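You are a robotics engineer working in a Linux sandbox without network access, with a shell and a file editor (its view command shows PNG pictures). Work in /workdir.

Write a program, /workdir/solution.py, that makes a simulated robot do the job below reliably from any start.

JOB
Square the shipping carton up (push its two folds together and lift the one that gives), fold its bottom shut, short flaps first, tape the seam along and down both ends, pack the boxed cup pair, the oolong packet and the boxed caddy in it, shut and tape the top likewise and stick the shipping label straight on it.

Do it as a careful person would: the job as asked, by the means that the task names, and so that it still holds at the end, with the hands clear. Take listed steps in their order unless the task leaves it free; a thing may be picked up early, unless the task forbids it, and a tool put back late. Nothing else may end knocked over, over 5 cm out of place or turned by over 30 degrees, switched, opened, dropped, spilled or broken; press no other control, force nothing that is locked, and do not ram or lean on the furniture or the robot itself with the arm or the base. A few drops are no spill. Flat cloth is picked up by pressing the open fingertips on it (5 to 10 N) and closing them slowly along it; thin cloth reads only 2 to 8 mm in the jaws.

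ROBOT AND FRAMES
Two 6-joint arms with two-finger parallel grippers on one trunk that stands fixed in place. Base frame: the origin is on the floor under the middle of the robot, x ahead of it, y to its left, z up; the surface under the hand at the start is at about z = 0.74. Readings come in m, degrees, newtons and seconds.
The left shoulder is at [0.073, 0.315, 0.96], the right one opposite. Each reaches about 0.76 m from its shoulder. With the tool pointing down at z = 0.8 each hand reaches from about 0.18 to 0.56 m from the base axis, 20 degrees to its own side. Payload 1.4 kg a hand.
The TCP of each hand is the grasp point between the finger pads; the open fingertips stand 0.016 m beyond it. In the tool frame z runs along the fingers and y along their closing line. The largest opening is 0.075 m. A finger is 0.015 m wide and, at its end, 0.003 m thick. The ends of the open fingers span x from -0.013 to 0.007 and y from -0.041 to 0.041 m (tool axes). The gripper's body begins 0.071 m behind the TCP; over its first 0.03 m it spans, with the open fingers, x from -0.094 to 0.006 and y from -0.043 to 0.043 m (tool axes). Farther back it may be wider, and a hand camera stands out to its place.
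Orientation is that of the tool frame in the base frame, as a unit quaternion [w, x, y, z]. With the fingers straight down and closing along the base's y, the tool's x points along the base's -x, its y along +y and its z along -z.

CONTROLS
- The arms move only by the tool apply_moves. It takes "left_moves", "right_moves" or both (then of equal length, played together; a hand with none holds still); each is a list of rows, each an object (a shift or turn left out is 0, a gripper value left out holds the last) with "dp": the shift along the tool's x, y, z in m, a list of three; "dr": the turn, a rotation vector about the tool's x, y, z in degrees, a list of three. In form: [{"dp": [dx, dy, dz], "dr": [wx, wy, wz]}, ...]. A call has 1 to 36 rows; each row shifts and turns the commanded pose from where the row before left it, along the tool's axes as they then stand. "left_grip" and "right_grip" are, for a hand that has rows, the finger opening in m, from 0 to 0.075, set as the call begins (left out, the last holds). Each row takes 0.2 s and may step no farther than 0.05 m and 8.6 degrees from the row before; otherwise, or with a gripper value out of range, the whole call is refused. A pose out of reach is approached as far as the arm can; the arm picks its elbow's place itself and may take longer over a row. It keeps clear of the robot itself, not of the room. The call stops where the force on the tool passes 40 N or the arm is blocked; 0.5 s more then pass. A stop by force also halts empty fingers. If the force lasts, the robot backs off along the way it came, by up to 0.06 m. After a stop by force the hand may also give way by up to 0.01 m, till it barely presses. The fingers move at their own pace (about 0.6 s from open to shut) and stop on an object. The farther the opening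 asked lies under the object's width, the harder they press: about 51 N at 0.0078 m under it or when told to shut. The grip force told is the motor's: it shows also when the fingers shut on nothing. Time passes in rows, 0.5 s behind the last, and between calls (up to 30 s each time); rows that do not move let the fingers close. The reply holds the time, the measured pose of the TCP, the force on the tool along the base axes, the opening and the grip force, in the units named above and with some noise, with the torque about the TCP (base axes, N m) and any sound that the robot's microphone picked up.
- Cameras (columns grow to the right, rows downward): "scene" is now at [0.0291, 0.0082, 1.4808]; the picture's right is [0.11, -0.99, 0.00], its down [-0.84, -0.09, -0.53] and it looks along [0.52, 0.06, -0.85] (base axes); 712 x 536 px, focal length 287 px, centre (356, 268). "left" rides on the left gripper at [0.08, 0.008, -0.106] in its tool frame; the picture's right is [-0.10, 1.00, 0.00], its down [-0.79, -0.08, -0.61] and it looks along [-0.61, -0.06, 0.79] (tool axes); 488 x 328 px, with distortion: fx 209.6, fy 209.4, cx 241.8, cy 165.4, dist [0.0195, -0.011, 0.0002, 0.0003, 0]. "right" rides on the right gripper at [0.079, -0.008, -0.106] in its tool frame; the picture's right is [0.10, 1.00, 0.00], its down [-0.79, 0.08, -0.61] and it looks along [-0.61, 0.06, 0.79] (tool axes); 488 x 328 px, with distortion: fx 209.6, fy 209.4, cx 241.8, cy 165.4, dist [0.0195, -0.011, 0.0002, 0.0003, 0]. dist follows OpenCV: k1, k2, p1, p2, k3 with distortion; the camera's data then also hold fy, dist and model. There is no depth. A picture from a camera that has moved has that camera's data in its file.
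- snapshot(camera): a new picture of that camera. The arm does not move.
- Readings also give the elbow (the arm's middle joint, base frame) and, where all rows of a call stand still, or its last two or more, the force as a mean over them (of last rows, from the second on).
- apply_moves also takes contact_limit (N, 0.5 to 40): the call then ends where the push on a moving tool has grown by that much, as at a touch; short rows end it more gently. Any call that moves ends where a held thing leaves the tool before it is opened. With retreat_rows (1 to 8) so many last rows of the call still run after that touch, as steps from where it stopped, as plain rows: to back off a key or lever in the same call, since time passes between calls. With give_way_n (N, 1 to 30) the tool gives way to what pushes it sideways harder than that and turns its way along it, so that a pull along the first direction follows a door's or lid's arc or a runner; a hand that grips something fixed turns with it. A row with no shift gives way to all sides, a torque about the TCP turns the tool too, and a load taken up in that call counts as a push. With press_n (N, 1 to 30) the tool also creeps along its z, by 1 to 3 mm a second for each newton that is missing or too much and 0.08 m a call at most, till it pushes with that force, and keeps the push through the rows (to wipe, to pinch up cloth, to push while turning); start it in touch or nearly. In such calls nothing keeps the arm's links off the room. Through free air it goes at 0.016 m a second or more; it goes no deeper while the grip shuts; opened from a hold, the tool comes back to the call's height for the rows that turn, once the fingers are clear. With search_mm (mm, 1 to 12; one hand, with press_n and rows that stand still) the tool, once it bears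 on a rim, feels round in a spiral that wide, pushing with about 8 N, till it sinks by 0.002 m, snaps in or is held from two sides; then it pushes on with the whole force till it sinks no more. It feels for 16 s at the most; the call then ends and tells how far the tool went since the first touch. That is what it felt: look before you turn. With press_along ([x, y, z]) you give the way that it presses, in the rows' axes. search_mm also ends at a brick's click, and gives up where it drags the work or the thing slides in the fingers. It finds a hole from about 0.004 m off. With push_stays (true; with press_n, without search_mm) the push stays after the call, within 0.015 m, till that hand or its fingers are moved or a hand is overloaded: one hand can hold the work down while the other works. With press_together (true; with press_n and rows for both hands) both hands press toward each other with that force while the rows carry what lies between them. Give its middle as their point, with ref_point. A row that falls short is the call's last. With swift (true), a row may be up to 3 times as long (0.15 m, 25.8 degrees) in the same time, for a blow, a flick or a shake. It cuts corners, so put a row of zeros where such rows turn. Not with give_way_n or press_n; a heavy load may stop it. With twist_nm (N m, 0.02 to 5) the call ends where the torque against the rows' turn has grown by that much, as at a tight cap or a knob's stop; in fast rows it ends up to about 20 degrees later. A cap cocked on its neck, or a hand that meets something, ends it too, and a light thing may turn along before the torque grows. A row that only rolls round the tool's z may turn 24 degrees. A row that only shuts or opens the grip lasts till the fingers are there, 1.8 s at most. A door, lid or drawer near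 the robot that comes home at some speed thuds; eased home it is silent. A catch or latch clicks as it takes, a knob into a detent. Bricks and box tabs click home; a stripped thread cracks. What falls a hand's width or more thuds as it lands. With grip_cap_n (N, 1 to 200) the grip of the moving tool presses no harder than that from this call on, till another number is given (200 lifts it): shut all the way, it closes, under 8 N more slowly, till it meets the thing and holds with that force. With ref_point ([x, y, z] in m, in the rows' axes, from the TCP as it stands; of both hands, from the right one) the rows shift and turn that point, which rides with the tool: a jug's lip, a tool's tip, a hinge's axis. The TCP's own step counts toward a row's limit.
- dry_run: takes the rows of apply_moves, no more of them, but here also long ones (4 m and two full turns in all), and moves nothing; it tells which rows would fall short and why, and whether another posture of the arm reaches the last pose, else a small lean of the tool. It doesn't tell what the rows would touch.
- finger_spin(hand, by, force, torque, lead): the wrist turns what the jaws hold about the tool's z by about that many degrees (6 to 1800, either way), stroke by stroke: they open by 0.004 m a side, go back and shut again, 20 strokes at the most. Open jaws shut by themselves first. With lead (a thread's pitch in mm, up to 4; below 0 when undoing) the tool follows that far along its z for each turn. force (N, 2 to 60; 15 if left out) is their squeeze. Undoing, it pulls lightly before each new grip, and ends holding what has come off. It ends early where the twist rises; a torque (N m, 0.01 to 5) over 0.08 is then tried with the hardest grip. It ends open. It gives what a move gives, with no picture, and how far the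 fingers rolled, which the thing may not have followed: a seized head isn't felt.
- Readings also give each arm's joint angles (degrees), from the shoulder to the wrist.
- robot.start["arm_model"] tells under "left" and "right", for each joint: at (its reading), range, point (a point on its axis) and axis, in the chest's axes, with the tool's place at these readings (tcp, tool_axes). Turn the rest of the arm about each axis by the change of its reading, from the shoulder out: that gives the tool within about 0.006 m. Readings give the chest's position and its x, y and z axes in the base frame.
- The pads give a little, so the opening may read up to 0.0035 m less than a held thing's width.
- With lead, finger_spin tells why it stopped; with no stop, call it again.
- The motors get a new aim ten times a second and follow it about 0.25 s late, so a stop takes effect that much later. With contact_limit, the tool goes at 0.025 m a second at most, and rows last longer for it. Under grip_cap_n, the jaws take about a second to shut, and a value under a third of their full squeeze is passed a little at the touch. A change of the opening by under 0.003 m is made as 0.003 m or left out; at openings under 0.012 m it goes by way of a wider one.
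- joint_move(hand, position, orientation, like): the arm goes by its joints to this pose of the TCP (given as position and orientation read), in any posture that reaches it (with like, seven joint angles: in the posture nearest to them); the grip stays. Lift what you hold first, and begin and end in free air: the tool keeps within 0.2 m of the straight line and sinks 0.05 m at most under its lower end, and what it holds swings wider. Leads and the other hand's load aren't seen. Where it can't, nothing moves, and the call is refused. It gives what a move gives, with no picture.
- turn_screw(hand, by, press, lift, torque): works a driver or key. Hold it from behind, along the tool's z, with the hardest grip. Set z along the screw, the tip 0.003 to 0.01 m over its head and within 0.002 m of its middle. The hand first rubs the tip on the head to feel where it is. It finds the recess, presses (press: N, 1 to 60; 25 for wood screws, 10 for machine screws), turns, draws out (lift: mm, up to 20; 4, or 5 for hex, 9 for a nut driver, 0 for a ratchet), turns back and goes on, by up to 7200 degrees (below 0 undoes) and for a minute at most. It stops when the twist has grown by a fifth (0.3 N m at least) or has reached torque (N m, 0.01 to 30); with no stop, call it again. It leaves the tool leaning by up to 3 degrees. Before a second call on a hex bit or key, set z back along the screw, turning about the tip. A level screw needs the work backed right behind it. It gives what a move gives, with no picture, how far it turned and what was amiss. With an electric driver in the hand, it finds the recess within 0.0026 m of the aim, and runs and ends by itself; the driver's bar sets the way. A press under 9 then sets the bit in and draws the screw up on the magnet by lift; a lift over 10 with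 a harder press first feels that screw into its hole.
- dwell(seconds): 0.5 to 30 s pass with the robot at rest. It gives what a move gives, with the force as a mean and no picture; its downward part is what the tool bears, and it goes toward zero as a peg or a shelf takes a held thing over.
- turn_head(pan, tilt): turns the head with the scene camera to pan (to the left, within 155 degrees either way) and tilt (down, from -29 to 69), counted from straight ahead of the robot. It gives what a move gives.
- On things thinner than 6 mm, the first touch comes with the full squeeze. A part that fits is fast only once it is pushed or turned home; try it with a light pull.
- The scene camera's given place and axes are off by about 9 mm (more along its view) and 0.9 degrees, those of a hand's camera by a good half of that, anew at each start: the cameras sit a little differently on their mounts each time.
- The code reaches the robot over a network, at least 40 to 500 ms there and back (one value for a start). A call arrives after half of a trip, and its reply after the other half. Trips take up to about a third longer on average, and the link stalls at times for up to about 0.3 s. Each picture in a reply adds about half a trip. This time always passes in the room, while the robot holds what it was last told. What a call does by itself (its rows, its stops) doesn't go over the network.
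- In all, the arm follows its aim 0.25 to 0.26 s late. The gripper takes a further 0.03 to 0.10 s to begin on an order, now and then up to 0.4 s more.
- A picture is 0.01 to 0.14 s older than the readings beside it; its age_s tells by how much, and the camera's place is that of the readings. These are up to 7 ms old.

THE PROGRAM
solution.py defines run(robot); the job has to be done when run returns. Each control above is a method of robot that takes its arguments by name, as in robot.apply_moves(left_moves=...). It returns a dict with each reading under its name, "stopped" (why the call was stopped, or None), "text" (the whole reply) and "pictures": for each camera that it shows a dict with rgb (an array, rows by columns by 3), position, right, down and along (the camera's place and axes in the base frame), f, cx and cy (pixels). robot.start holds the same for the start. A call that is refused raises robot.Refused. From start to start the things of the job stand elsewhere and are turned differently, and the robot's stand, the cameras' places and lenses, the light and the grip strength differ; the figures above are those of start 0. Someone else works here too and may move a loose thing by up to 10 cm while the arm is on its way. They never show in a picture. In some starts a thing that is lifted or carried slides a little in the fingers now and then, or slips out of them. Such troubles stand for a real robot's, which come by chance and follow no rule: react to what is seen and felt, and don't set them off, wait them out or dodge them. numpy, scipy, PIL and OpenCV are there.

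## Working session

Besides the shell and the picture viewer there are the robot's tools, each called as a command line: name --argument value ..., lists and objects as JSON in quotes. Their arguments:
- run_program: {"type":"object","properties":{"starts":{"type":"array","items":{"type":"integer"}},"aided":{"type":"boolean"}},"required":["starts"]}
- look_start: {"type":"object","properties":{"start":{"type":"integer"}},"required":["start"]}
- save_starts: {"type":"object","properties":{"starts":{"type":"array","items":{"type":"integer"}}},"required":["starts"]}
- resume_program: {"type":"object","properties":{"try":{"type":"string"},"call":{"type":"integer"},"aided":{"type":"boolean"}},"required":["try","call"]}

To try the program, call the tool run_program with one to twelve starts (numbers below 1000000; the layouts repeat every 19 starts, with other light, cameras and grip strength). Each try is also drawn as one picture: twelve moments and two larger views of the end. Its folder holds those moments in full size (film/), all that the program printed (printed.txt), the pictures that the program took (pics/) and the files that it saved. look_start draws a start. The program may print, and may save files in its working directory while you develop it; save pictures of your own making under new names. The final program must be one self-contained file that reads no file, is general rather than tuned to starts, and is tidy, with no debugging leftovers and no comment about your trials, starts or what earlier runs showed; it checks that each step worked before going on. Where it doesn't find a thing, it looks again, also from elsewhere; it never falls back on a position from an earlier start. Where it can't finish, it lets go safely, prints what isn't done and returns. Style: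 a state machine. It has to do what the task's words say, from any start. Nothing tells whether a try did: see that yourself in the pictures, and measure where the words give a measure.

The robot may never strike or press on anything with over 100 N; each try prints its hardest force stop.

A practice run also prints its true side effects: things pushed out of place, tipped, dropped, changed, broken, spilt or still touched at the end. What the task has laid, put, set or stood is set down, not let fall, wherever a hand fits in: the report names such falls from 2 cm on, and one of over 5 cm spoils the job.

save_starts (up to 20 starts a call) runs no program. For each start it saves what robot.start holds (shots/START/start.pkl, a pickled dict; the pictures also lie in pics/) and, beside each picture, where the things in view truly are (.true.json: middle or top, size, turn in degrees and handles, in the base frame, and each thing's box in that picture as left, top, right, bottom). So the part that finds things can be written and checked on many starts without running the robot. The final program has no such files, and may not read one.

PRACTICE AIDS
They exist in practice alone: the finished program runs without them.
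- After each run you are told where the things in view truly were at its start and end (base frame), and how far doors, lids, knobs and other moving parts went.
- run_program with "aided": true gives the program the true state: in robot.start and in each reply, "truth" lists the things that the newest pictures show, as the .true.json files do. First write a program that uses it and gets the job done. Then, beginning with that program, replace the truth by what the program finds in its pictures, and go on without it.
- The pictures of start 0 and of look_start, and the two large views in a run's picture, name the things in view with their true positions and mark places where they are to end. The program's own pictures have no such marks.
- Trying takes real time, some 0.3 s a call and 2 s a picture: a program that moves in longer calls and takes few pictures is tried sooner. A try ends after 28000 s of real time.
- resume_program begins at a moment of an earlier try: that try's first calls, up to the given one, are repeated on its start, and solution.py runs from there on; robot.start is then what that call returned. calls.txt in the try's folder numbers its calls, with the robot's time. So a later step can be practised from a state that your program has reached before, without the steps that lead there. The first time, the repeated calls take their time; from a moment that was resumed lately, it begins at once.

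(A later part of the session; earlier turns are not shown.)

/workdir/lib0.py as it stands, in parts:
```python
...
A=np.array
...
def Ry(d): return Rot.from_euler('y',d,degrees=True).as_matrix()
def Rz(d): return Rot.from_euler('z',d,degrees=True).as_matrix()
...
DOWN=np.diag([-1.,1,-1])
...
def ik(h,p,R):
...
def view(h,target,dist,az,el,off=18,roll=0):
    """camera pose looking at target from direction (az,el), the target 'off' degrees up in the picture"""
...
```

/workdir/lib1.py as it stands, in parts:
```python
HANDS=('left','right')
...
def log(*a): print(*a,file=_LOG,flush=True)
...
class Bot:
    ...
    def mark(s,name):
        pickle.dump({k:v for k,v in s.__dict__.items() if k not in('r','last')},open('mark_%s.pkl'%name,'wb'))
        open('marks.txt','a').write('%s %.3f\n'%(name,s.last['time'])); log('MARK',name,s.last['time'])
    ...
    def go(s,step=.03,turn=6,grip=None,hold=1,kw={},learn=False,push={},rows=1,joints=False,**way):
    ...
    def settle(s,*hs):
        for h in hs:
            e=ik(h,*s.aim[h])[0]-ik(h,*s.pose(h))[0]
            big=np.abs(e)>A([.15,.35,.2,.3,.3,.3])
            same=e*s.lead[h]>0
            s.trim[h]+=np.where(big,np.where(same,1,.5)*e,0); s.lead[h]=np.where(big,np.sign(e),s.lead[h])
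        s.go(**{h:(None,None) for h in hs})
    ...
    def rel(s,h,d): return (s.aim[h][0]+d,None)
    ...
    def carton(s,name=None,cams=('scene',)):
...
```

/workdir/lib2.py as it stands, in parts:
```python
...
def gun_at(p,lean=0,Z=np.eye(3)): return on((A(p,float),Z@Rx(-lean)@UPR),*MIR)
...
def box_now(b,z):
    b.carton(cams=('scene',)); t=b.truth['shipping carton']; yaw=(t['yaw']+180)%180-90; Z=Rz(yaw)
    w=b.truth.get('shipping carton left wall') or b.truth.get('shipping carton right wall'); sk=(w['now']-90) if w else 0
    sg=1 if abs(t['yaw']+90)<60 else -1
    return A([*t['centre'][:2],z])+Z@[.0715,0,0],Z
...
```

```bash
cd /workdir && cat lib2.py && cat mk.sh lg.sh last.sh show.sh hc.py grid.py && cat e22.py e23.py e24.py
```

```text
def square(b,zl=.7425,zr=.750):
    RL=Rx(-42)@DOWN; RR=Rx(42)@DOWN
    b.carton(); c=b.truth['shipping carton']; X,Y,_=c['centre']; Z=Rz(c['yaw']+90); C=A([X,Y,0])
    L=tip(C+Z@[0,.112,.77],Z@RL); Rr=tip(C+Z@[0,-.252,.77],Z@RR)
    b.go(left=[([X,Y+.13,.9],RL),L],right=[([X,Y-.24,.9],RR),Rr],grip={'left':0,'right':0})
    b.quiet=True
    b.settle('left','right')
    b.go(step=.005,left=b.rel('left',[0,0,zl-.77]),right=b.rel('right',[0,0,zr-.77]))
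    b.settle('left','right')
    b.quiet=False
    b.go(step=.005,left=b.rel('left',Z@[0,-.01,0]),right=b.rel('right',Z@[0,.01,0]))
    b.go(rows=3,left=(None,None),right=(None,None),push={'left':Z@[0,-6,0],'right':Z@[0,6,0]})
    b.go(step=.005,right=b.rel('right',[0,0,.015]))
    for F in (14,22):
        b.go(rows=4,left=(None,None),right=(None,None),push={'left':Z@[0,-F,-.05*F],'right':Z@[0,F,0]}); b.carton()
        if b.cut or b.truth['shipping carton left wall']['now']>5: break
    return C,Z
def roll_poses(c,half,phi,Z=np.eye(3),s=72,t=35):
    return {h:tip(A(c)+Z@[0,sg*half,0],Z@Ry(-t)@Rx(-sg*s)@DOWN@Rz(-sg*phi)) for h,sg in SIDE.items()}
def multi(ps): return {h:[p[h] for p in ps] for h in HANDS}
def side_R(h,s,t=0,Z=np.eye(3)):
    sg=SIDE[h]; return Z@Ry(-t)@Rx(-sg*s)@Rz(-sg*90)@DOWN
def true_box(b):
    b.carton(); t=b.truth['shipping carton']; w=b.truth.get('shipping carton left wall') or b.truth.get('shipping carton right wall')
    c=b.truth['shipping carton inside']; sk=(w['now']-90) if w else 0
    return A([*c['top'][:2],0]),c['yaw']+90,sk
def short_at(C,Z,h,a,r=.06,s=45,t=0,off=.003):
    sg=SIDE[h]; a=math.radians(a)
    return tip(C+Z@[0,sg*(.102-r*math.sin(a)+off*math.cos(a)),r*math.cos(a)+off*math.sin(a)],side_R(h,s,t,Z))
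def long_at(C,Z,h,a,r=.055,y=.035,s=50,off=.006):
    sg=SIDE[h]; a=math.radians(a)
    return tip(C+Z@[-sg*(.072-r*math.sin(a)+off*math.cos(a)),sg*y,.004+r*math.cos(a)+off*math.sin(a)*.5],side_R(h,s,0,Z))
def gun_frame(b):
    g=b.truth['red tape gun']; R=Rz(g['yaw']); return A(g['centre'])+R@[.1415,-.0505,0],R
def on(F,p,R): return F[0]+F[1]@A(p,float),F[1]@R
NAT=(A([-.228,.0335,-.006]),Ry(-15)@DOWN)
MIR=(A([-.197,.0335,-.006]),Ry(-10)@Rz(180)@DOWN)
def up(P,d): return (P[0]+[0,0,d],P[1])
def pick(b,h,P,w=.05):
    b.go(joints=True,grip={h:w},**{h:up(P,.1)}); b.go(**{h:up(P,.055)}); b.settle(h)
    b.go(step=.012,**{h:P}); b.settle(h); b.go(hold=4,grip={h:0},**{h:(None,None)})
def get_gun(b):
    b.snap('scene'); b.snap('right'); F=gun_frame(b)
    pick(b,'right',on(F,*NAT)); b.dump('gun')
    R=Rz(-55); F2=(A([F[0][0]-.22,-.22,F[0][2]])-R@[NAT[0][0],NAT[0][1],0],R)
    b.go(step=.01,right=up(on(F,*NAT),.03),push={'right':[0,0,4.5]})
    b.go(step=.015,right=up(on(F2,*NAT),.03))
    b.go(step=.008,right=on(F2,*NAT),push={'right':[0,0,0]})
    b.go(hold=3,right=(None,None),grip={'right':.05}); b.go(right=up(on(F2,*NAT),.1))
    b.snap('scene'); b.snap('right'); b.dump('gun'); F2=gun_frame(b)
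    pick(b,'right',on(F2,*MIR))
    b.go(step=.01,right=up(on(F2,*MIR),.03),push={'right':[0,0,4.5]})
    b.go(right=up(on(F2,*MIR),.15))
UPR=A([[0,0,-1],[0,-1,0],[-1,0,0.]])
def gun_at(p,lean=0,Z=np.eye(3)): return on((A(p,float),Z@Rx(-lean)@UPR),*MIR)
def end_R(h,rho,dl=18,fw=8):
    """tool pointing in along the seam, dl down, fw forward; camera down, rolled rho toward the robot"""
    sg=SIDE[h]; z=Rz(sg*fw)@Rx(sg*dl)@A([0,-sg,0.]); c=A([-math.sin(math.radians(rho)),0,-math.cos(math.radians(rho))])
    x=unit(c-z*(c@z)); return np.column_stack([x,np.cross(z,x),z])
def q_at(C,Z,h,p,rho,w,back=.03,**k):
    """the lower finger's straight edge, 'back' behind its tip, at p=(v,|u|,height)"""
    R=end_R(h,rho,**k); n=-np.sign(R[2,1])
    return tip(C+Z@[p[0],SIDE[h]*p[1],p[2]],Z@R,A([.006,n*(w/2+.003+.2*back),.016-back]))
def flap_at(C,Z,h,side,a,u,s,t=0,r=.057,off=.006,phi=0):
    """closed tips on the long flap on 'side' (+1 far) bent by a"""
    sg=SIDE[h]; a=math.radians(a)
    return tip(C+Z@[side*(.072-r*math.sin(a)+off*math.cos(a)),u,.004+r*math.cos(a)+off*math.sin(a)*.5],Z@Ry(-t)@Rx(-sg*s)@Rz(-sg*phi)@DOWN)
def box_now(b,z):
    b.carton(cams=('scene',)); t=b.truth['shipping carton']; yaw=(t['yaw']+180)%180-90; Z=Rz(yaw)
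    w=b.truth.get('shipping carton left wall') or b.truth.get('shipping carton right wall'); sk=(w['now']-90) if w else 0
    sg=1 if abs(t['yaw']+90)<60 else -1
    return A([*t['centre'][:2],z])+Z@[.0715,0,0],Z
def end_at(C,Z,h,side,a,u,rho,dl,fw,r=.057,off=.006):
    a=math.radians(a)
    return tip(C+Z@[side*(.072-r*math.sin(a)+off*math.cos(a)),SIDE[h]*u,.004+r*math.cos(a)+off*math.sin(a)*.5],Z@end_R(h,rho,dl,fw),A([.004,0,.016]))
def fold(b,C,Z,h,side,pose,a,end):
    o='left' if h=='right' else 'right'; b.quiet=True
    b.go(step=.008,**{h:pose(a)}); P0=b.pose(o)[0]; F=6; aim=a
    for k in range(14):
        aim=max(aim,min(a+14,end+6)); t=math.radians(a+8); n=A([-side*math.cos(t),0,-math.sin(t)])*F
        b.go(step=.006,rows=2,push={h:Z@n,o:Z@[-n[0]*1.1,0,-14]},**{h:pose(aim),o:(None,None)})
        p=b.pose(h)[0]; aa=np.arange(-10,100,2.); slide=(b.pose(o)[0]-P0)*[1,1,0]
        d=A([np.linalg.norm(((p-slide*.5-pose(x)[0])@Z)[[0,2]]) for x in aa]); new=aa[d.argmin()]
        b.carton(); log('      fold aim %d est %d off %.3f F %.1f'%(aim,new,d.min(),F),b.force(h),slide)
        if new>=end or b.cut: break
        F=np.clip(F+np.clip((aim-new-3)*.25,-1.5,2),4,15); a=new
    b.quiet=False
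def close_flaps(b,z,s='left',o='right'):
    C,Z=box_now(b,z); sg=SIDE[s]
    S=lambda p,rho,w,back=.04: q_at(C,Z,s,p,rho,w,back,fw=5,dl=20)
    H=lambda p,back=.04: q_at(C,Z,o,(p[0]+.052,p[1],p[2]),20,0,back,fw=5,dl=20)
    Q=lambda p,rho,w,back=.04: {o:H(p,back),s:S(p,rho,w,back)}
    both=lambda F: {h:Z@[F[0],SIDE[h]*F[1],F[2]] for h in HANDS}
    V=-.022
    b.quiet=True
    b.go(joints=True,grip={o:0,s:.075},**multi([{h:b.rel(h,[0,SIDE[h]*.02,.02]) for h in HANDS},Q((V,.135,.058),10,.075,0)])); b.settle(*HANDS)
    b.quiet=False
    b.go(step=.01,**multi([Q((V,.1,.058),10,.075,0),Q((V,.075,.054),10,.075,0),Q((V,.055,.037),10,.075,0)]),push=both((0,-2,-1))); b.carton('b')
    b.go(step=.01,**multi([Q((V,.052,.012),10,.075,0),Q((V,.1,.0),15,.075)]),push=both((0,0,-8))); b.carton('c')
    b.mark('p'); b.quiet=True
    for rho,w in((30,.067),(45,.05),(58,.034),(66,.024)):
        b.go(rows=3,grip={s:w},**{s:S((V,.1,.0),rho,w)})
    b.quiet=False
    b.r.dwell(seconds=4); b.carton('d'); b.mark('a')
    b.go(rows=3,grip={s:.07},push={s:[0,0,0],o:[0,0,-12]},**{s:S((V-.005,.1,.003),35,.07),o:(None,None)})
    b.go(step=.012,**{s:[S((V-.005,.12,.02),30,.07),S((V-.005,.165,.04),30,.07)]}); b.carton('h')
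    C,Z=box_now(b,z)
    N=lambda a,**k: flap_at(C,Z,s,-1,a,-sg*.01,25,35,r=.056,off=.004,**k)
    b.go(joints=True,grip={s:0},**{s:[b.rel(s,[-.05,0,.03]),N(5)]}); b.settle(s); b.mark('b')
    fold(b,C,Z,s,-1,N,25,76)
    b.go(step=.012,push={o:[0,0,0]},**{o:[b.rel(o,[.005,-sg*.01,.03]),b.rel(o,[.01,-sg*.07,.07])]}); b.carton('k')
    b.go(step=.01,push={s:[0,0,-12]},**{s:N(91)}); b.carton('l'); b.mark('c')
    C,Z=box_now(b,z)
    F=lambda a,u=.06: end_at(C,Z,o,1,a,u,40,25,10,r=.06,off=np.interp(a,[0,50],[.014,.006]))
    b.go(joints=True,**{o:[F(-15,.13),F(-15)]}); b.settle(o); b.carton('m')
    fold(b,C,Z,o,1,F,0,86)
    b.r.dwell(seconds=8); b.mark('d')
    b.go(step=.012,push=both((0,0,0)),**{o:[F(a) for a in(70,45,30)],s:[N(a) for a in(70,45,30)]}); b.carton('o')
    b.go(**{h:b.rel(h,[0,SIDE[h]*.12,.04]) for h in HANDS}); b.carton('p'); b.mark('e')
def bridge(b,C,Z,u=.055,F=15):
    B=lambda z,s=38: tip(C+Z@[0,u,z],Rz(8)@side_R('left',s,12,Z) if 0 else side_R('left',s,12,Z))
    b.go(joints=True,grip={'left':.07},left=B(.075)); b.settle('left')
    b.go(step=.008,left=B(.032),push={'left':[0,0,-3]}); b.carton()
    b.go(step=.006,left=B(.018),grip={'left':.05},push={'left':[0,0,-9]}); b.carton()
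    b.go(step=.006,left=B(.006),grip={'left':.035},push={'left':[0,0,-F]}); b.carton('bridge')
#!/bin/bash
# mk.sh eN.py [run mark]
cat lib0.py lib1.py lib2.py "$1" > solution.py
if [ -n "$2" ]; then d=$(ls -d runs/$2*); echo "SAVED='$(base64 -w0 $d/mark_$3.pkl)'" >> solution.py
python3 - <<P
t=[float(l.split()[1]) for l in open('$d/marks.txt') if l.split()[0]=='$3'][-1]
c=[l.split() for l in open('$d/calls.txt') if l[0].isdigit()]
print('$d',t,[x for x in c if abs(float(x[1])-t)<.15])
P
fi
python3 -m py_compile solution.py
#!/bin/bash
d=$(./last.sh); [ -n "$1" ] && d=$(ls -d runs/$1*)
cut -c1-190 $d/log.txt | sed 's/front c //; s/tilt.*|//; s/ [bf]tf=[-0-9]*//g; s/ ltf=[-0-9]*//; s/ rtf=[-0-9]*//; s/ bw=[0-9]*//; s/ rw=[0-9]*//'
#!/bin/bash
ls -d runs/* | tail -1
#!/bin/bash
# show.sh crop scale cols names...
d=$(./last.sh); crop=$1; sc=$2; cols=$3; shift 3; f=""
for k in "$@"; do [ -f $d/${k}_s.png ] && f="$f $d/${k}_s.png:$crop"; [ -f $d/$k.png ] && f="$f $d/$k.png"; done
python3 grid.py tmp/a.png $cols $sc $f
import sys,cv2,glob,subprocess,numpy as np
# hc.py cols scale crop names : hand pictures turned upright
d=sorted(glob.glob('runs/*'))[-1]; cols=int(sys.argv[1]); sc=float(sys.argv[2]); c=list(map(int,sys.argv[3].split(','))); ims=[]
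for n in sys.argv[4:]:
    im=cv2.imread('%s/%s.png'%(d,n))
    if im is None: continue
    im=cv2.resize(im[::-1,::-1][c[1]:c[3],c[0]:c[2]],None,fx=sc,fy=sc,interpolation=cv2.INTER_CUBIC); cv2.putText(im,n,(3,14),0,.5,(0,255,255),1); ims.append(im)
while len(ims)%cols: ims.append(ims[0]*0)
cv2.imwrite('tmp/a.png',np.vstack([np.hstack(ims[i:i+cols]) for i in range(0,len(ims),cols)]))
import sys,cv2,numpy as np
# grid.py out cols scale files...
out,cols,sc=sys.argv[1],int(sys.argv[2]),float(sys.argv[3]); ims=[]
for f in sys.argv[4:]:
    crop=None
    if ':' in f: f,c=f.split(':'); crop=list(map(int,c.split(',')))
    im=cv2.imread(f)
    if im is None: continue
    if crop: im=im[crop[1]:crop[3],crop[0]:crop[2]]
    im=cv2.resize(im,None,fx=sc,fy=sc,interpolation=cv2.INTER_CUBIC if sc>1 else cv2.INTER_AREA)
    cv2.putText(im,f.split('/')[-1][:-4],(3,14),0,.5,(0,255,255),1); ims.append(im)
H=max(i.shape[0] for i in ims);W=max(i.shape[1] for i in ims)
ims=[cv2.copyMakeBorder(i,0,H-i.shape[0],0,W-i.shape[1],0) for i in ims]
while len(ims)%cols: ims.append(ims[0]*0)
cv2.imwrite(out,np.vstack([np.hstack(ims[i:i+cols]) for i in range(0,len(ims),cols)]))
def run(robot):
    b=Bot(robot); C,Z=b.v['CZ']; W=4.5
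    G=lambda u,z,lean=0: gun_at(C+Z@[0,u,z],lean,Z)
    b.at['right']=MIR[1].T@(-MIR[0])
    def pf(F,ang):
        t=math.radians(ang); return {'right':Z@[0,F*math.cos(t),-F*math.sin(t)]+[0,0,W]}
    def tr():
        for n,t in b.truth.items():
            if 'tape' in n: log('     ',n,{k:v for k,v in t.items() if k not in('name','box','size')})
    b.go(step=.006,right=G(-.1145,-.045)); b.go(rows=3,hold=4,right=(None,None),push=pf(4,0)); b.carton('b'); tr()
    b.go(step=.006,right=G(-.1145,-.0),push=pf(4,0)); b.carton('c'); tr()
    b.go(step=.004,right=[G(-.102-.0125*math.cos(t),.005+.0125*math.sin(t)) for t in np.radians([0,30,60,90])],push=pf(6,90)); b.carton('d'); tr()
    b.go(step=.006,right=G(-.06,.0175),push=pf(9,90)); b.carton('e',('scene','left')); tr()
    b.go(step=.006,right=G(-.02,.0175),push=pf(9,90)); b.carton('f',('scene','left')); tr()
    b.mark('a')
def run(robot):
    b=Bot(robot); C,Z=b.v['CZ']; W=4.5
    G=lambda u,z,lean=-10: gun_at(C+Z@[0,u,z],lean,Z)
    def tr(n):
        b.carton(n,('scene','left'))
    b.go(joints=True,left=view('left',C+Z@[0,.12,-.03],.27,150,5,24,0)); tr('a')
    b.go(step=.005,right=G(.125,.0175),push={'right':[0,0,W]}); tr('b')
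    b.go(step=.005,right=G(.145,.0175)); tr('c')
    for u,z in ((.145,-.005),(.143,-.025),(.14,-.04),(.137,-.052)):
        r=b.go(step=.004,right=G(u,z)); tr('e%d'%(-z*1000))
        if 'snap' in r['text']: break
    b.mark('b')
    b.go(step=.008,right=[G(.15,z),G(.15,.05)]); tr('f'); robot.dwell(seconds=3)
    b.go(right=[G(.05,.07),G(-.25,.05)]); tr('g'); b.mark('c')
def run(robot):
    b=Bot(robot); C,Z=b.v['CZ']; W=4.5
    G=lambda u,z,lean=0: gun_at(C+Z@[0,u,z],lean,Z)
    b.go(step=.01,left=b.rel('left',[0,.01,.04]),push={'left':[0,0,0]})
    b.go(joints=True,left=view('left',C+Z@[0,.03,0],.27,150,8,24,0))
    b.go(step=.008,right=G(.03,.0175))
    for l in range(-5,-46,-5):
        r=b.go(turn=2,right=G(.03,.0175,l)); b.snap('left','l%d'%-l)
        if 'snap' in r['text']: break
    b.go(step=.008,right=[G(.03,.05,l),G(.03,.06,0)],push={'right':[0,0,W]}); b.snap('left','m')
    b.go(joints=True,left=([.3,.35,1.0],DOWN),right=G(-.2,.06)); b.carton('n')
    b.go(joints=True,right=G(-.3,.06)); b.snap('scene','o')
```

View /workdir/start0/pics/000_scene.png

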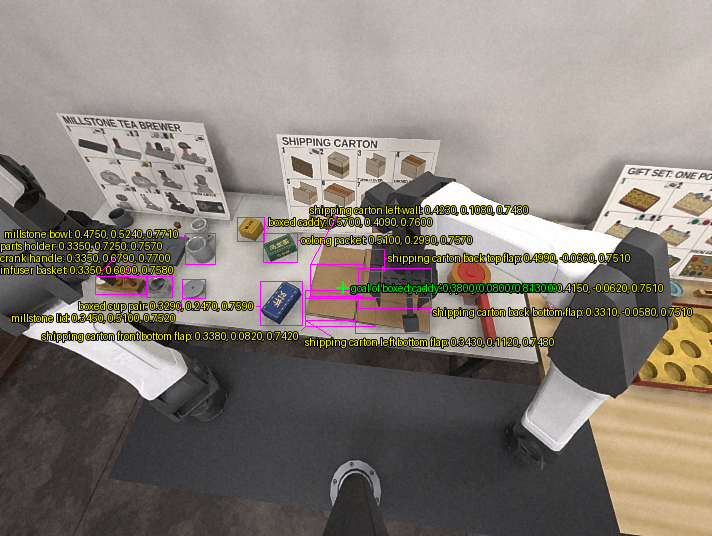

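```bash
cd /workdir && cat e21.py e9.py e10.py e18.py; ls runs runs/035* runs/007*; cat runs/035*/log.txt | tail -30 | cut -c1-250; cat shots/2/pics/*scene.true.json | head -c 5000
```

```text
def run(robot):
    b=Bot(robot); b.quiet=True
    b.go(joints=True,right=([.36,-.25,.95],DOWN))
    get_gun(b)
    b.go(joints=True,right=gun_at([.40,-.22,.88]))
    b.quiet=False
    C,Z=box_now(b,.903); bridge(b,C,Z)
    C,Z=box_now(b,.903); b.v['CZ']=C,Z
    b.go(right=gun_at(C+Z@[0,-.15,-.045],0,Z)); b.settle('right'); b.carton('a',('scene','right','left'))
    b.mark('a')
def run(robot):
    b=Bot(robot)
    C,Z=square(b)
    def at(th,r=.142,dy=0,tilt=42,t=TIP):
        a=math.radians(th); return tip(C+Z@[0,dy-.1-r*math.cos(a),.7435+r*math.sin(a)],Z@Rx(tilt)@DOWN,t)
    L0=b.aim['left'][0]
    def step(th,F,dy=0,**k):
        t=math.radians(th); d=Z@unit([0,.2+.14*math.cos(t),-.14*math.sin(t)])
        g=k.pop('grip',None)
        b.go(step=.012,left=(L0+Z@[0,dy,0],None),right=at(th,dy=dy,**k),push={'left':-F*d*[1,1,0],'right':F*d},grip=g); b.carton('t%d'%th)
    for th,F in((12,14),(20,12),(30,9),(45,6),(60,4)): step(th,F)
    step(75,3,-.03,grip={'right':.035},t=A([-.003,0,.004]),r=.144)
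    step(90,3,-.06,t=A([-.003,0,.004]),r=.144)
    step(112,2,-.09,t=A([-.003,0,.006]),r=.144)
    b.mark('a')
    b.snap('left','fork')
    b.go(step=.012,left=b.rel('left',[0,.02,.012]),right=at(120,.144,-.09,36,A([-.003,0,.008])),push={'left':[0,0,0],'right':[0,0,-5]}); b.carton()
    b.go(left=([.3,.4,.9],DOWN))
    for top in(130,150,170):
        b.go(step=.012,right=[at(th,.144,-.09,30,A([-.003,0,.01])) for th in range(120,top+1,10)],push={'right':[0,0,-3]}); b.carton('o%d'%top)
        if top==150: b.snap('left','fork2')
        b.go(step=.012,right=[at(th,.146,-.09,36,A([-.003,0,.008])) for th in range(top,115,-10)],push={'right':[0,0,-1]}); b.carton()
        if top<150: continue
        b.go(step=.012,right=[at(th,.15,-.09,42,A([-.003,0,.006])) for th in range(110,49,-10)],push={'right':[0,0,0]}); b.carton('r%d'%top)
        robot.dwell(seconds=10); b.carton()
        break
    b.mark('b')
def run(robot):
    b=Bot(robot)
    c=A([.454,.045,.813]); ph=20
    b.go(grip={'left':0,'right':0},**multi([roll_poses(c+[0,0,.1],.16,ph),roll_poses(c,.125,ph)]))
    b.settle('left','right'); b.carton('a')
    b.go(step=.008,**roll_poses(c,.1035,ph))
    b.go(rows=3,left=(None,None),right=(None,None),push={'left':[0,-6,0],'right':[0,6,0]}); b.carton('b')
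    c2=A([.42,.02,.90])
    b.go(step=.015,**roll_poses(c2,.1035,ph)); b.carton('c')
    b.go(turn=6,**multi([roll_poses(c2,.1035,ph+k) for k in (15,30,45)])); b.carton('d')
    b.go(turn=6,**multi([roll_poses(c2,.1035,ph+k) for k in (60,75,90)])); b.carton('e')
    b.mark('a')
    b.go(step=.008,**roll_poses(c2-[0,0,.043],.1035,ph+90)); b.carton('f')
    b.go(rows=3,left=(None,None),right=(None,None),push={'left':[0,0,0],'right':[0,0,0]})
    b.go(step=.01,**roll_poses(c2-[0,0,.043],.14,ph+90)); b.carton('g'); b.dump()
    b.mark('b')
def run(robot):
    b=Bot(robot); close_flaps(b,.903)
runs:
002_start1
003_start17
004_start17
005_start17
006_start17
007_start17
007_start2
008_start17
009_start17
010_start2
011_start2
012_start2
013_start2
014_start2
015_start2
016_start2
017_start2
018_start2
019_start2
020_start2
021_start2
022_start2
023_start2
024_start2
025_start2
026_start2
027_start2
028_start2
029_start2
030_start2
031_start2
032_start2
033_start2
034_start2
035_start2
036_start2
037_start2
038_start2
039_start2
040_start2

runs/007_start17:
calls.txt
film
film.png
l00.pkl
l00.png
l01.pkl
l01.png
l02.pkl
l02.png
l03.pkl
l03.png
l04.pkl
l04.png
l05.pkl
l05.png
l06.pkl
l06.png
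l07.pkl
l07.png
l08.pkl
l08.png
l09.pkl
l09.png
l10.pkl
l10.png
l11.pkl
l11.png
l12.pkl
l12.png
l13.pkl
l13.png
log.pkl
pics
printed.txt
r00.pkl
r00.png
r01.pkl
r01.png
r02.pkl
r02.png
r03.pkl
r03.png
r04.pkl
r04.png
r05.pkl
r05.png
r06.pkl
r06.png
r07.pkl
r07.png
r08.pkl
r08.png
r09.pkl
r09.png
r10.pkl
r10.png
r11.pkl
r11.png
r12.pkl
r12.png
r13.pkl
r13.png
s0.pkl
s0.png
solution.py

runs/007_start2:
calls.txt
film
film.png
l00.pkl
l00.png
l01.pkl
l01.png
l02.pkl
l02.png
l03.pkl
l03.png
l04.pkl
l04.png
l05.pkl
l05.png
l06.pkl
l06.png
l07.pkl
l07.png
l08.pkl
l08.png
l09.pkl
l09.png
l10.pkl
l10.png
l11.pkl
l11.png
l12.pkl
l12.png
l13.pkl
l13.png
log.pkl
pics
printed.txt
r00.pkl
r00.png
r01.pkl
r01.png
r02.pkl
r02.png
r03.pkl
r03.png
r04.pkl
r04.png
r05.pkl
r05.png
r06.pkl
r06.png
r07.pkl
r07.png
r08.pkl
r08.png
r09.pkl
r09.png
r10.pkl
r10.png
r11.pkl
r11.png
r12.pkl
r12.png
r13.pkl
r13.png
s0.pkl
s0.png
solution.py

runs/035_start2:
a_l.pkl
a_l.png
a_r.pkl
a_r.png
a_s.pkl
a_s.png
bridge_s.pkl
bridge_s.png
calls.txt
film
film.png
log.txt
mark_a.pkl
marks.txt
pics
printed.txt
solution.py
    red tape gun {'centre': [0.422, -0.292, 0.769], 'size': [0.307, 0.125, 0.058], 'yaw': -2.0, 'tilt': 0, 'foot_top_z': [0.74, 0.798], 'handles': [[0.328, -0.306, 0.769]]}
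    red tape gun {'centre': [0.403, -0.283, 0.769], 'size': [0.307, 0.125, 0.058], 'yaw': -57.0, 'tilt': 0, 'foot_top_z': [0.74, 0.798], 'handles': [[0.337, -0.214, 0.769]]}
   CARTON None front c [0.413, 0.013, 0.859] yaw -105.0 tilt 90 |in [0.482, -0.005, 0.901] -105.0 | bbf=50 bw=87 fbf=52 ftf=1 lbf=88 ltf=1 lw=92 rbf=88 rw=92
t202.1 l [0.4975 0.0588 0.9806] e [ 0 -1 -8] [1.3 0.3 0.7] F [-5.4  1.5 -1.9] w 0.0699
t203.1 l [0.4979 0.0583 0.9932] e [ 1 -2  5] [ 0.1 -0.6 -0.4] F [-1.9  0.  -2.5] w 0.0699
t205.0 l [0.4962 0.0589 0.9459] e [-1 -1  0] [ 0.1 -0.1 -0.8] F [ 2.6 -0.8  5. ] w 0.0699
   CARTON None front c [0.413, 0.013, 0.859] yaw -105.0 tilt 90 |in [0.482, -0.005, 0.901] -105.0 | bbf=57 bw=87 fbf=73 lbf=88 ltf=1 lw=92 rbf=89 rw=92
t206.5 l [0.4959 0.0592 0.9305] e [-1 -1 -1] [ 0.1  0.1 -0.7] F [ 2.6 -0.3 12. ] w 0.0498
   CARTON None front c [0.416, 0.012, 0.859] yaw -106.0 tilt 90 |in [0.485, -0.007, 0.901] -106.0 | bbf=78 bw=87 fbf=90 lbf=90 ltf=1 lw=92 rbf=90 rw=92
t208.0 l [0.4917 0.0601 0.9238] e [-6  0  4] [-0.4  1.  -0.8] F [ 0.1  1.6 22.9] w 0.035
   CARTON bridge front c [0.418, 0.012, 0.859] yaw -106.0 tilt 90 |in [0.488, -0.008, 0.901] -106.0 | bbf=84 bw=87 fbf=90 ftf=0 lbf=90 ltf=1 lw=92 rbf=90
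   CARTON None front c [0.418, 0.012, 0.859] yaw -106.0 tilt 90 |in [0.488, -0.008, 0.901] -106.0 | bbf=84 bw=87 fbf=90 ftf=0 lbf=90 ltf=1 lw=92 rbf=90
t209.6 r [ 0.4439 -0.1833  1.0554] e [2 2 0] [ 0.3 -0.3  0.6] F [-2.8 -2.  -5.5] w 0.0217
t210.5 r [ 0.4435 -0.1865  1.0564] e [ 2 -1  1] [ 0.3 -0.5 -0.5] F [-1.9 -1.2 -5.5] w 0.0217
   CARTON a front c [0.419, 0.012, 0.859] yaw -106.0 tilt 90 |in [0.488, -0.008, 0.901] -106.0 | bbf=83 bw=87 fbf=90 ftf=0 lbf=90 ltf=1 lw=92 rbf=90 rw=92
MARK a 210.5
{"time_s": 0.0, "things": [{"name": "shipping carton", "centre": [0.451, 0.109, 0.742], "size": [0.2, 0.096, 0.004], "yaw": -90.0, "tilt": 0, "foot_top_z": [0.74, 0.743]}, {"name": "boxed cup pair", "centre": [0.312, 0.384, 0.759], "size": [0.104, 0.054, 0.038], "yaw": -35.0, "tilt": 0, "foot_top_z": [0.74, 0.778], "box": [213, 288, 264, 333]}, {"name": "shipping carton inside", "top": [0.408, 0.109, 0.813], "size": [0.188, 0.128], "yaw": -90.0}, {"name": "oolong packet", "centre": [0.453, 0.318, 0.757], "size": [0.088, 0.05, 0.034], "yaw": 132.0, "tilt": 0, "foot_top_z": [0.74, 0.774], "box": [263, 255, 301, 286]}, {"name": "boxed caddy", "centre": [0.554, 0.417, 0.76], "size": [0.054, 0.054, 0.04], "yaw": -129.0, "tilt": 0, "foot_top_z": [0.74, 0.78], "box": [258, 226, 276, 250]}, {"name": "shipping label", "centre": [0.628, -0.335, 0.815], "size": [0.062, 0.1, 0.0], "yaw": -90.0, "tilt": 0, "foot_top_z": [0.814, 0.816]}, {"name": "shipping carton back bottom flap", "centre": [0.366, -0.03, 0.751], "handles": [[0.339, -0.063, 0.751]], "moves": "turns", "axis": [0.0, -1.0, 0.0], "pivot": [0.402, -0.031, 0.751], "now": 0.0, "shut_open": [90.0, 0.0], "box": [361, 304, 440, 344]}, {"name": "millstone lid", "centre": [0.345, 0.51, 0.752], "size": [0.058, 0.058, 0.024], "yaw": 90.0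, "tilt": 0, "foot_top_z": [0.74, 0.764], "box": [190, 282, 213, 302]}, {"name": "shipping carton back wall", "centre": [0.45, -0.031, 0.751], "moves": "turns", "axis": [-1.0, 0.0, 0.0], "pivot": [0.449, -0.131, 0.749], "now": 178.0, "shut_open": [90.0, 0.0], "box": [365, 273, 407, 311]}, {"name": "shipping carton front bottom flap", "centre": [0.367, 0.109, 0.742], "handles": [[0.34, 0.142, 0.742]], "moves": "turns", "axis": [0.0, 1.0, 0.0], "pivot": [0.402, 0.109, 0.742], "now": 0.0, "shut_open": [90.0, 0.0], "box": [308, 304, 382, 334]}, {"name": "millstone bowl", "centre": [0.475, 0.524, 0.771], "size": [0.083, 0.06, 0.062], "yaw": -30.0, "tilt": 0, "foot_top_z": [0.74, 0.802], "box": [197, 235, 228, 266]}, {"name": "shipping carton left bottom flap", "centre": [0.371, 0.14, 0.748], "handles": [[0.343, 0.117, 0.749]], "moves": "turns", "axis": [0.0, -1.0, 0.03], "pivot": [0.406, 0.139, 0.748], "now": 0.0, "shut_open": [90.0, 0.0], "box": [308, 293, 364, 327]}, {"name": "shipping carton left wall", "centre": [0.451, 0.139, 0.748], "moves": "turns", "axis": [-1.0, 0.0, 0.0], "pivot": [0.45, 0.069, 0.749], "now": 2.0, "shut_open": [90.0, 0.0], "box": [315, 267, 372, 302]}, {"name": "infuser basket", "centre": [0.335, 0.6, 0.758], "size": [0.057, 0.057, 0.037], "yaw": 90.0, "tilt": 0, "foot_top_z": [0.74, 0.777], "box": [163, 276, 180, 298]}, {"name": "shipping carton back top flap", "centre": [0.534, -0.031, 0.751], "handles": [[0.561, -0.031, 0.751]], "moves": "turns", "axis": [0.0, 1.0, 0.0], "pivot": [0.498, -0.031, 0.751], "now": 0.0, "shut_open": [90.0, 0.0], "box": [373, 253, 414, 276]}, {"name": "shipping carton left top flap", "centre": [0.531, 0.139, 0.748], "handles": [[0.558, 0.139, 0.748]], "moves": "turns", "axis": [0.0, 1.0, -0.03], "pivot": [0.495, 0.139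, 0.748], "now": 0.0, "shut_open": [90.0, 0.0], "box": [325, 248, 375, 274]}]}
```

```bash
cd /workdir && cat > t.py <<'E'
exec(open('lib0.py').read())
TIP=A([-.003,0,.016]);HANDS=('left','right')
def tip(p,R,t=TIP): return (A(p,float)-R@t,R)
exec(open('lib2.py').read())
import itertools
def marg(C,Z,M,h='right',L=50):
    global MIR
    MIR=M
    out=[]
    for u,z,l in((-.135,-.05,0),(-.1145,0,0),(0,.0175,15),(.1,.0175,35),(.1145,0,L),(.1145,-.065,L),(.1145,-.065,L-25),(.15,.03,L-25)):
        q,m=ik(h,*gun_at(C+Z@[0,u,z],l,Z)); out.append(m)
    return A(out)
for name,M in (('MIR-10',(A([-.197,.0335,-.006]),Ry(-10)@Rz(180)@DOWN)),('MIR0',(A([-.197,.0335,-.006]),Ry(0)@Rz(180)@DOWN)),('MIR+15',(A([-.197,.0335,-.006]),Ry(15)@Rz(180)@DOWN)),('MIR-25',(A([-.197,.0335,-.006]),Ry(-25)@Rz(180)@DOWN))):
  for yaw in(0,10):
    print(name,'yaw',yaw)
    for x in(.34,.38,.42,.46):
        print('  x',x,' '.join('%5.0f/%-4.0f'%tuple(marg(A([x,y,z]),Rz(yaw),M).min() for z in(.903,.8355)) for y in(-.24,-.2,-.16,-.12,-.08,-.04,0,.04)))
E
python3 t.py
```

```text
MIR-10 yaw 0
  x 0.34    12/12      10/8        9/7        8/7        7/7      -28/-7     -70/-51   -113/-94 
  x 0.38    17/16      15/13      13/11      11/11      10/10     -20/-1     -60/-42   -100/-83 
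  x 0.42    21/21      19/19      17/17      15/15      13/14     -24/-6     -62/-45   -101/-84 
  x 0.46    26/26      23/23      21/21      19/19       2/17     -34/-17    -71/-55   -108/-93 
MIR-10 yaw 10
  x 0.34    15/15      14/14      13/11      12/10      11/10      11/11      -8/10     -46/-28 
  x 0.38    21/21      19/19      18/17      16/16      15/15      14/14      -7/11     -45/-28 
  x 0.42    27/27      25/25      23/23      21/21      19/19      18/18     -12/5      -50/-33 
  x 0.46    32/32      29/29      27/27      25/25      23/23      15/22     -21/-5     -58/-42 
MIR0 yaw 0
  x 0.34    15/2       13/-1      12/-3      12/-3      12/-2      11/1        5/5      -33/-22 
  x 0.38    19/8       16/4       15/2       15/2       16/3       15/6       -4/8      -42/-31 
  x 0.42    24/15      21/11      20/10      20/9       20/10      18/13     -15/-4     -52/-42 
  x 0.46    31/19      28/19      27/18      26/17      24/18       6/18     -29/-18    -66/-55 
MIR0 yaw 10
  x 0.34    20/4       17/5       15/2       14/1       14/1       15/3       16/6        5/11  
  x 0.38    24/6       22/12      20/9       19/8       19/8       20/10      20/13      -1/11  
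  x 0.42    25/9       28/14      26/17      25/16      25/16      25/18      24/21     -10/2   
  x 0.46    27/11      30/17      33/22      32/23      31/23      29/23      16/24     -21/-10 
MIR+15 yaw 0
  x 0.34   -10/-42    -11/-45    -10/-50     -8/-52     -5/-47     -1/-43      3/-40     -6/-39 
  x 0.38    -4/-30     -4/-31     -3/-32     -1/-32      2/-32      6/-31      4/-30     -3/-29 
  x 0.42     0/-23      1/-24      3/-24      5/-24      8/-24      8/-23      5/-22    -13/-21 
  x 0.46     4/-17      6/-18      7/-18      9/-18      9/-18      8/-17      6/-16    -27/-25 
MIR+15 yaw 10
  x 0.34   -10/-38     -8/-37     -7/-36     -5/-35     -2/-34      1/-32      6/-29      6/-27 
  x 0.38    -6/-29     -3/-27     -2/-27      0/-26      3/-25      6/-24      9/-23      6/-21 
  x 0.42    -2/-23      1/-20      2/-20      5/-20      7/-19      9/-18      8/-17      8/-15 
  x 0.46     2/-17      5/-14      6/-14      9/-14      9/-14      9/-13      9/-11      9/-10 
MIR-25 yaw 0
  x 0.34    14/14      -1/14     -20/-4     -59/-35    -99/-76   -138/-117  -177/-157  -216/-198
  x 0.38    15/15      14/14     -15/12     -55/-30    -95/-72   -135/-114  -175/-155  -215/-196
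  x 0.42    17/17      16/16     -13/13     -53/-28    -93/-70   -133/-112  -174/-153  -214/-195
  x 0.46    20/20      18/18     -17/8      -55/-31    -94/-72   -134/-113  -174/-154  -214/-195
MIR-25 yaw 10
  x 0.34    15/15      14/14      14/14      -9/14     -44/-18    -83/-59   -122/-99   -161/-140
  x 0.38    17/17      16/16      16/16       5/15     -34/-8     -73/-50   -113/-91   -153/-132
  x 0.42    21/21      19/19      18/18       9/17     -29/-4     -68/-45   -108/-86   -147/-127
  x 0.46    24/24      22/22      21/21       7/19     -31/-7     -69/-46   -107/-86   -146/-126
```

```bash
cd /workdir && cat > e25.py <<'E'
def run(robot):
    b=Bot(robot); C,Z=b.v['CZ']; W=4.5
    b.at['right']=MIR[1].T@(-MIR[0])
    b.quiet=True
    b.go(right=gun_at([.42,-.33,.90],0,Z))
    b.quiet=False
    b.go(step=.012,left=b.rel('left',[-.045,-.15,0]),push={'left':[-1,-4,-13]})
    b.go(rows=2,left=(None,None),push={'left':[0,0,-15]})
    C,Z=box_now(b,.903); b.v['CZ']=C,Z
    G=lambda u,z,lean=0: gun_at(C+Z@[0,u,z],lean,Z)
    for a in((-.135,-.05,0),(0,.0175,15),(.1145,0,50),(.1145,-.065,50)): log(a,ik('right',*G(*a)))
    b.go(right=G(-.15,-.05)); b.settle('right'); b.carton('a',('scene','left')); b.mark('a')
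    def pf(F,ang):
        t=math.radians(ang); return {'right':Z@[0,F*math.cos(t),-F*math.sin(t)]+[0,0,W]}
    b.go(step=.006,right=G(-.1145,-.05)); b.go(rows=3,hold=4,right=(None,None),push=pf(4,0))
    b.go(step=.006,right=G(-.1145,-.0),push=pf(2,0))
    b.go(step=.004,right=[G(-.102-.0125*math.cos(t),.005+.0125*math.sin(t)) for t in np.radians([0,30,60,90])],push=pf(5,90))
    b.go(step=.006,right=G(-.06,.0175),push=pf(9,90))
    b.go(step=.006,right=G(-.02,.0175),push=pf(9,90)); b.carton('f',('scene','left'))
    b.go(step=.01,left=b.rel('left',[0,.01,.04]),push={'left':[0,0,0]})
    b.go(joints=True,left=view('left',C+Z@[0,.11,-.03],.27,160,5,24,0))
    b.go(step=.008,right=[G(.04,.0175,20),G(.08,.0175,35)],push=pf(6,90)); b.carton('g',('scene','left'))
    b.mark('b')
E
./mk.sh e25.py 035 a
```

```text
runs/035_start2 210.5 [['173', '210.5', 's', 'apply_moves'], ['174', '210.6', 's', 'snapshot']]
```

resume_program --try "035_start2" --call 174 --aided true

```text
start 2: the program ran to its end; ended at 247 s after 21 calls; force stops 0; side effects: pc carton front bottom is still touched; pc gun is still touched; picture: runs/041_start2/film.png
truly, at the start (base frame, m): shipping carton middle [0.451, 0.109, 0.742], turned -90.0 degrees; boxed cup pair middle [0.312, 0.384, 0.759], turned -35.0 degrees; shipping carton inside top [0.408, 0.109, 0.813], turned -90.0 degrees; oolong packet middle [0.453, 0.318, 0.757], turned 132.0 degrees; boxed caddy middle [0.554, 0.417, 0.76], turned -129.0 degrees; shipping label middle [0.628, -0.335, 0.815], turned -90.0 degrees; shipping carton back bottom flap middle [0.366, -0.03, 0.751], turned to 0.0 degrees (shut 90.0, open 0.0); millstone lid middle [0.345, 0.51, 0.752], turned 90.0 degrees;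 shipping carton back wall middle [0.45, -0.031, 0.751], turned to 178.0 degrees (shut 90.0, open 0.0); shipping carton front bottom flap middle [0.367, 0.109, 0.742], turned to 0.0 degrees (shut 90.0, open 0.0); millstone bowl middle [0.475, 0.524, 0.771], turned -30.0 degrees; shipping carton left bottom flap middle [0.371, 0.14, 0.748], turned to 0.0 degrees (shut 90.0, open 0.0); shipping carton left wall middle [0.451, 0.139, 0.748], turned to 2.0 degrees (shut 90.0, open 0.0); infuser basket middle [0.335, 0.6, 0.758], turned 90.0 degrees; shipping carton back top flap middle [0.534, -0.031, 0.751], turned to 0.0 degrees (shut 90.0, open 0.0); shipping carton left top flap middle [0.531, 0.139, 0.748], turned to 0.0 degrees (shut 90.0, open 0.0)
truly, at the end (base frame, m): shipping carton middle [0.422, -0.041, 0.859], turned -12.0 degrees; shipping carton inside top [0.437, 0.029, 0.901], turned -12.0 degrees; oolong packet middle [0.453, 0.318, 0.757], turned 132.0 degrees; boxed caddy middle [0.554, 0.417, 0.76], turned -129.0 degrees; shipping label middle [0.628, -0.335, 0.815], turned -90.0 degrees; shipping carton left bottom flap middle [0.372, 0.043, 0.905], turned to 86.5 degrees (shut 90.0, open 0.0); shipping carton front bottom flap middle [0.427, -0.016, 0.932], turned to 45.6 degrees (shut 90.0, open 0.0); red tape gun middle [0.499, -0.032, 1.038], turned -106.0 degrees; shipping carton left wall middle [0.337, 0.05, 0.859], turned to 89.9 degrees (shut 90.0, open 0.0); shipping carton back bottom flap middle [0.446, 0.074, 0.931], turned to 48.2 degrees (shut 90.0, open 0.0); shipping carton right bottom flap middle [0.501, 0.016, 0.905], turned to 86.6 degrees (shut 90.0, open 0.0); shipping carton back wall middle [0.451, 0.1, 0.859], turned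 to 90.1 degrees (shut 90.0, open 0.0); shipping carton left top flap middle [0.338, 0.05, 0.779], turned to 1.0 degrees (shut 90.0, open 0.0); shipping carton front top flap middle [0.422, -0.04, 0.775], turned to 1.2 degrees (shut 90.0, open 0.0); shipping carton right top flap middle [0.536, 0.008, 0.779], turned to -0.0 degrees (shut 90.0, open 0.0); carton leaflet middle [0.656, 0.065, 0.886], turned -84.0 degrees
truly, parts that move: shipping carton back bottom flap turns from 90 (shut) to 0 (open) degrees: 0 at the start, 0 to 83.9 on the way, 48.2 at the end; shipping carton back wall turns from 90 (shut) to 0 (open) degrees: 178 at the start, 87.4 to 178 on the way, 90.1 at the end; shipping carton front bottom flap turns from 90 (shut) to 0 (open) degrees: 0 at the start, 0 to 90.3 on the way, 45.6 at the end; shipping carton left bottom flap turns from 90 (shut) to 0 (open) degrees: 0 at the start, 0 to 90 on the way, 86.5 at the end; shipping carton left wall turns from 90 (shut) to 0 (open) degrees: 2 at the start, 2 to 92.6 on the way, 89.9 at the end; shipping carton back top flap turns from 90 (shut) to 0 (open) degrees: 0 at the start, 0 to 0 on the way, 0 at the end; shipping carton left top flap turns from 90 (shut) to 0 (open) degrees: 0 at the start, 0 to 1 on the way, 1 at the end; shipping carton right bottom flap turns from 90 (shut) to 0 (open) degrees: 90 at the start, 86.6 to 90 on the way, 86.6 at the end
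```

```bash
cd /workdir && ./lg.sh | tail -40; cat $(./last.sh)/printed.txt | tail -5; tail -3 $(./last.sh)/calls.txt
```

```text
t216.4 l [ 0.4589 -0.0887  0.9304] e [ 7  1 11] [-0.5 -2.2  0.1] F [-1.3  8.9 17.3] w 0.0346
t217.6 l [ 0.4594 -0.0857  0.9281] e [7 4 9] [ 0.2 -1.8  0.7] F [ 1.6  2.6 19.2] w 0.0346
   CARTON None [0.389, -0.129, 0.859] yaw -108.0  bbf=82 fbf=90 lbf=90 lw=92 rbf=90
(-0.135, -0.05, 0) (array([  9.8356, -30.6414, 145.9417, -14.0234, 117.3769,   5.2389]), np.float64(29.058333472181516))
(0, 0.0175, 15) (array([ 40.9729,   2.223 , 103.7371,   3.7149, 150.12  ,   2.0043]), np.float64(27.879954548663164))
(0.1145, 0, 50) (array([ 54.1534,  70.3979,  13.7608,  38.3434, 168.0107, -18.4992]), -24.67484863157743)
(0.1145, -0.065, 50) (array([ 54.1534,  77.1253,  13.7608,  31.616 , 168.0107, -18.4992]), -6.467246815140215)
t219.1 r [ 0.4079 -0.327   1.0534] e [2 0 3] [-0.  -0.3 -0.6] F [ 0.  -0.5 -2.3] w 0.0217
t220.0 r [ 0.4049 -0.3277  1.0597] e [-1  0 10] [ 0.5 -1.9 -0.4] F [ 1.7  0.5 -1.7] w 0.0217
   CARTON a [0.389, -0.129, 0.859] yaw -108.0  bbf=82 fbf=90 lbf=90 lw=92 rbf=90
MARK a 220.0
t222.2 r [ 0.4161 -0.2957  1.0451] e [-1 -2 -5] [ 0.1  0.2 -0.4] F [-1.7 -1.  -5.2] w 0.0217
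t224.2 r [ 0.4178 -0.2928  1.0492] e [ 1  1 -1] [ 1.5 -0.8 -0.4] F [-3.6 -4.2 -5.9] w 0.0217
t226.8 r [ 0.4181 -0.2921  1.1126] e [ 1  2 13] [ 2.9 -4.  -0.5] F [-0.4 -0.3 -6.5] w 0.0217
t229.2 r [ 0.4141 -0.284   1.0791] e [ -7  -2 -38] [-1.1  6.8 -0.1] F [-1.1 -1.9 -5.7] w 0.0217
t231.6 r [ 0.4183 -0.255   1.0523] e [-16 -13 -65] [-6.8 12.8 -0.3] F [-2.8 -3.2 -5.6] w 0.0217
t233.7 r [ 0.4241 -0.2337  1.0484] e [-22 -30 -69] [-12.6  15.2  -2.4] F [-3.  -6.3 -5.8] w 0.0217
   CARTON f [0.389, -0.129, 0.859] yaw -108.0  bbf=82 fbf=90 lbf=90 lw=92 rbf=90
t235.9 l [ 0.4535 -0.082   0.9626] e [ 1 -2  3] [-0.6 -0.5 -0.5] F [ 3.1 -1.7  0.6] w 0.035
t239.9 l [0.3531 0.0014 0.9405] e [-4 -1  2] [ 0.3  1.  -1.2] F [ 1.6 -2.2  0. ] w 0.035
t246.5 r [0.5209 0.0085 1.0707] e [  7   4 -30] [0.4 3.1 1.8] F [-3.3 -5.4 -6.6] w 0.0217
   CARTON g [0.422, -0.041, 0.859] yaw -12.0  bbf=48 fbf=45 lbf=86 lw=89 rbf=86
MARK b 246.5
193 246.5 s apply_moves
194 246.6 s snapshot
195 246.7 s snapshot
```

```bash
cd /workdir && d=$(./last.sh); python3 grid.py tmp/a.png 2 1.6 $d/a_s.png:250,130,600,380 $d/f_s.png:250,130,600,380 $d/a_l.png $d/f_l.png
```

```text
(no output)
```

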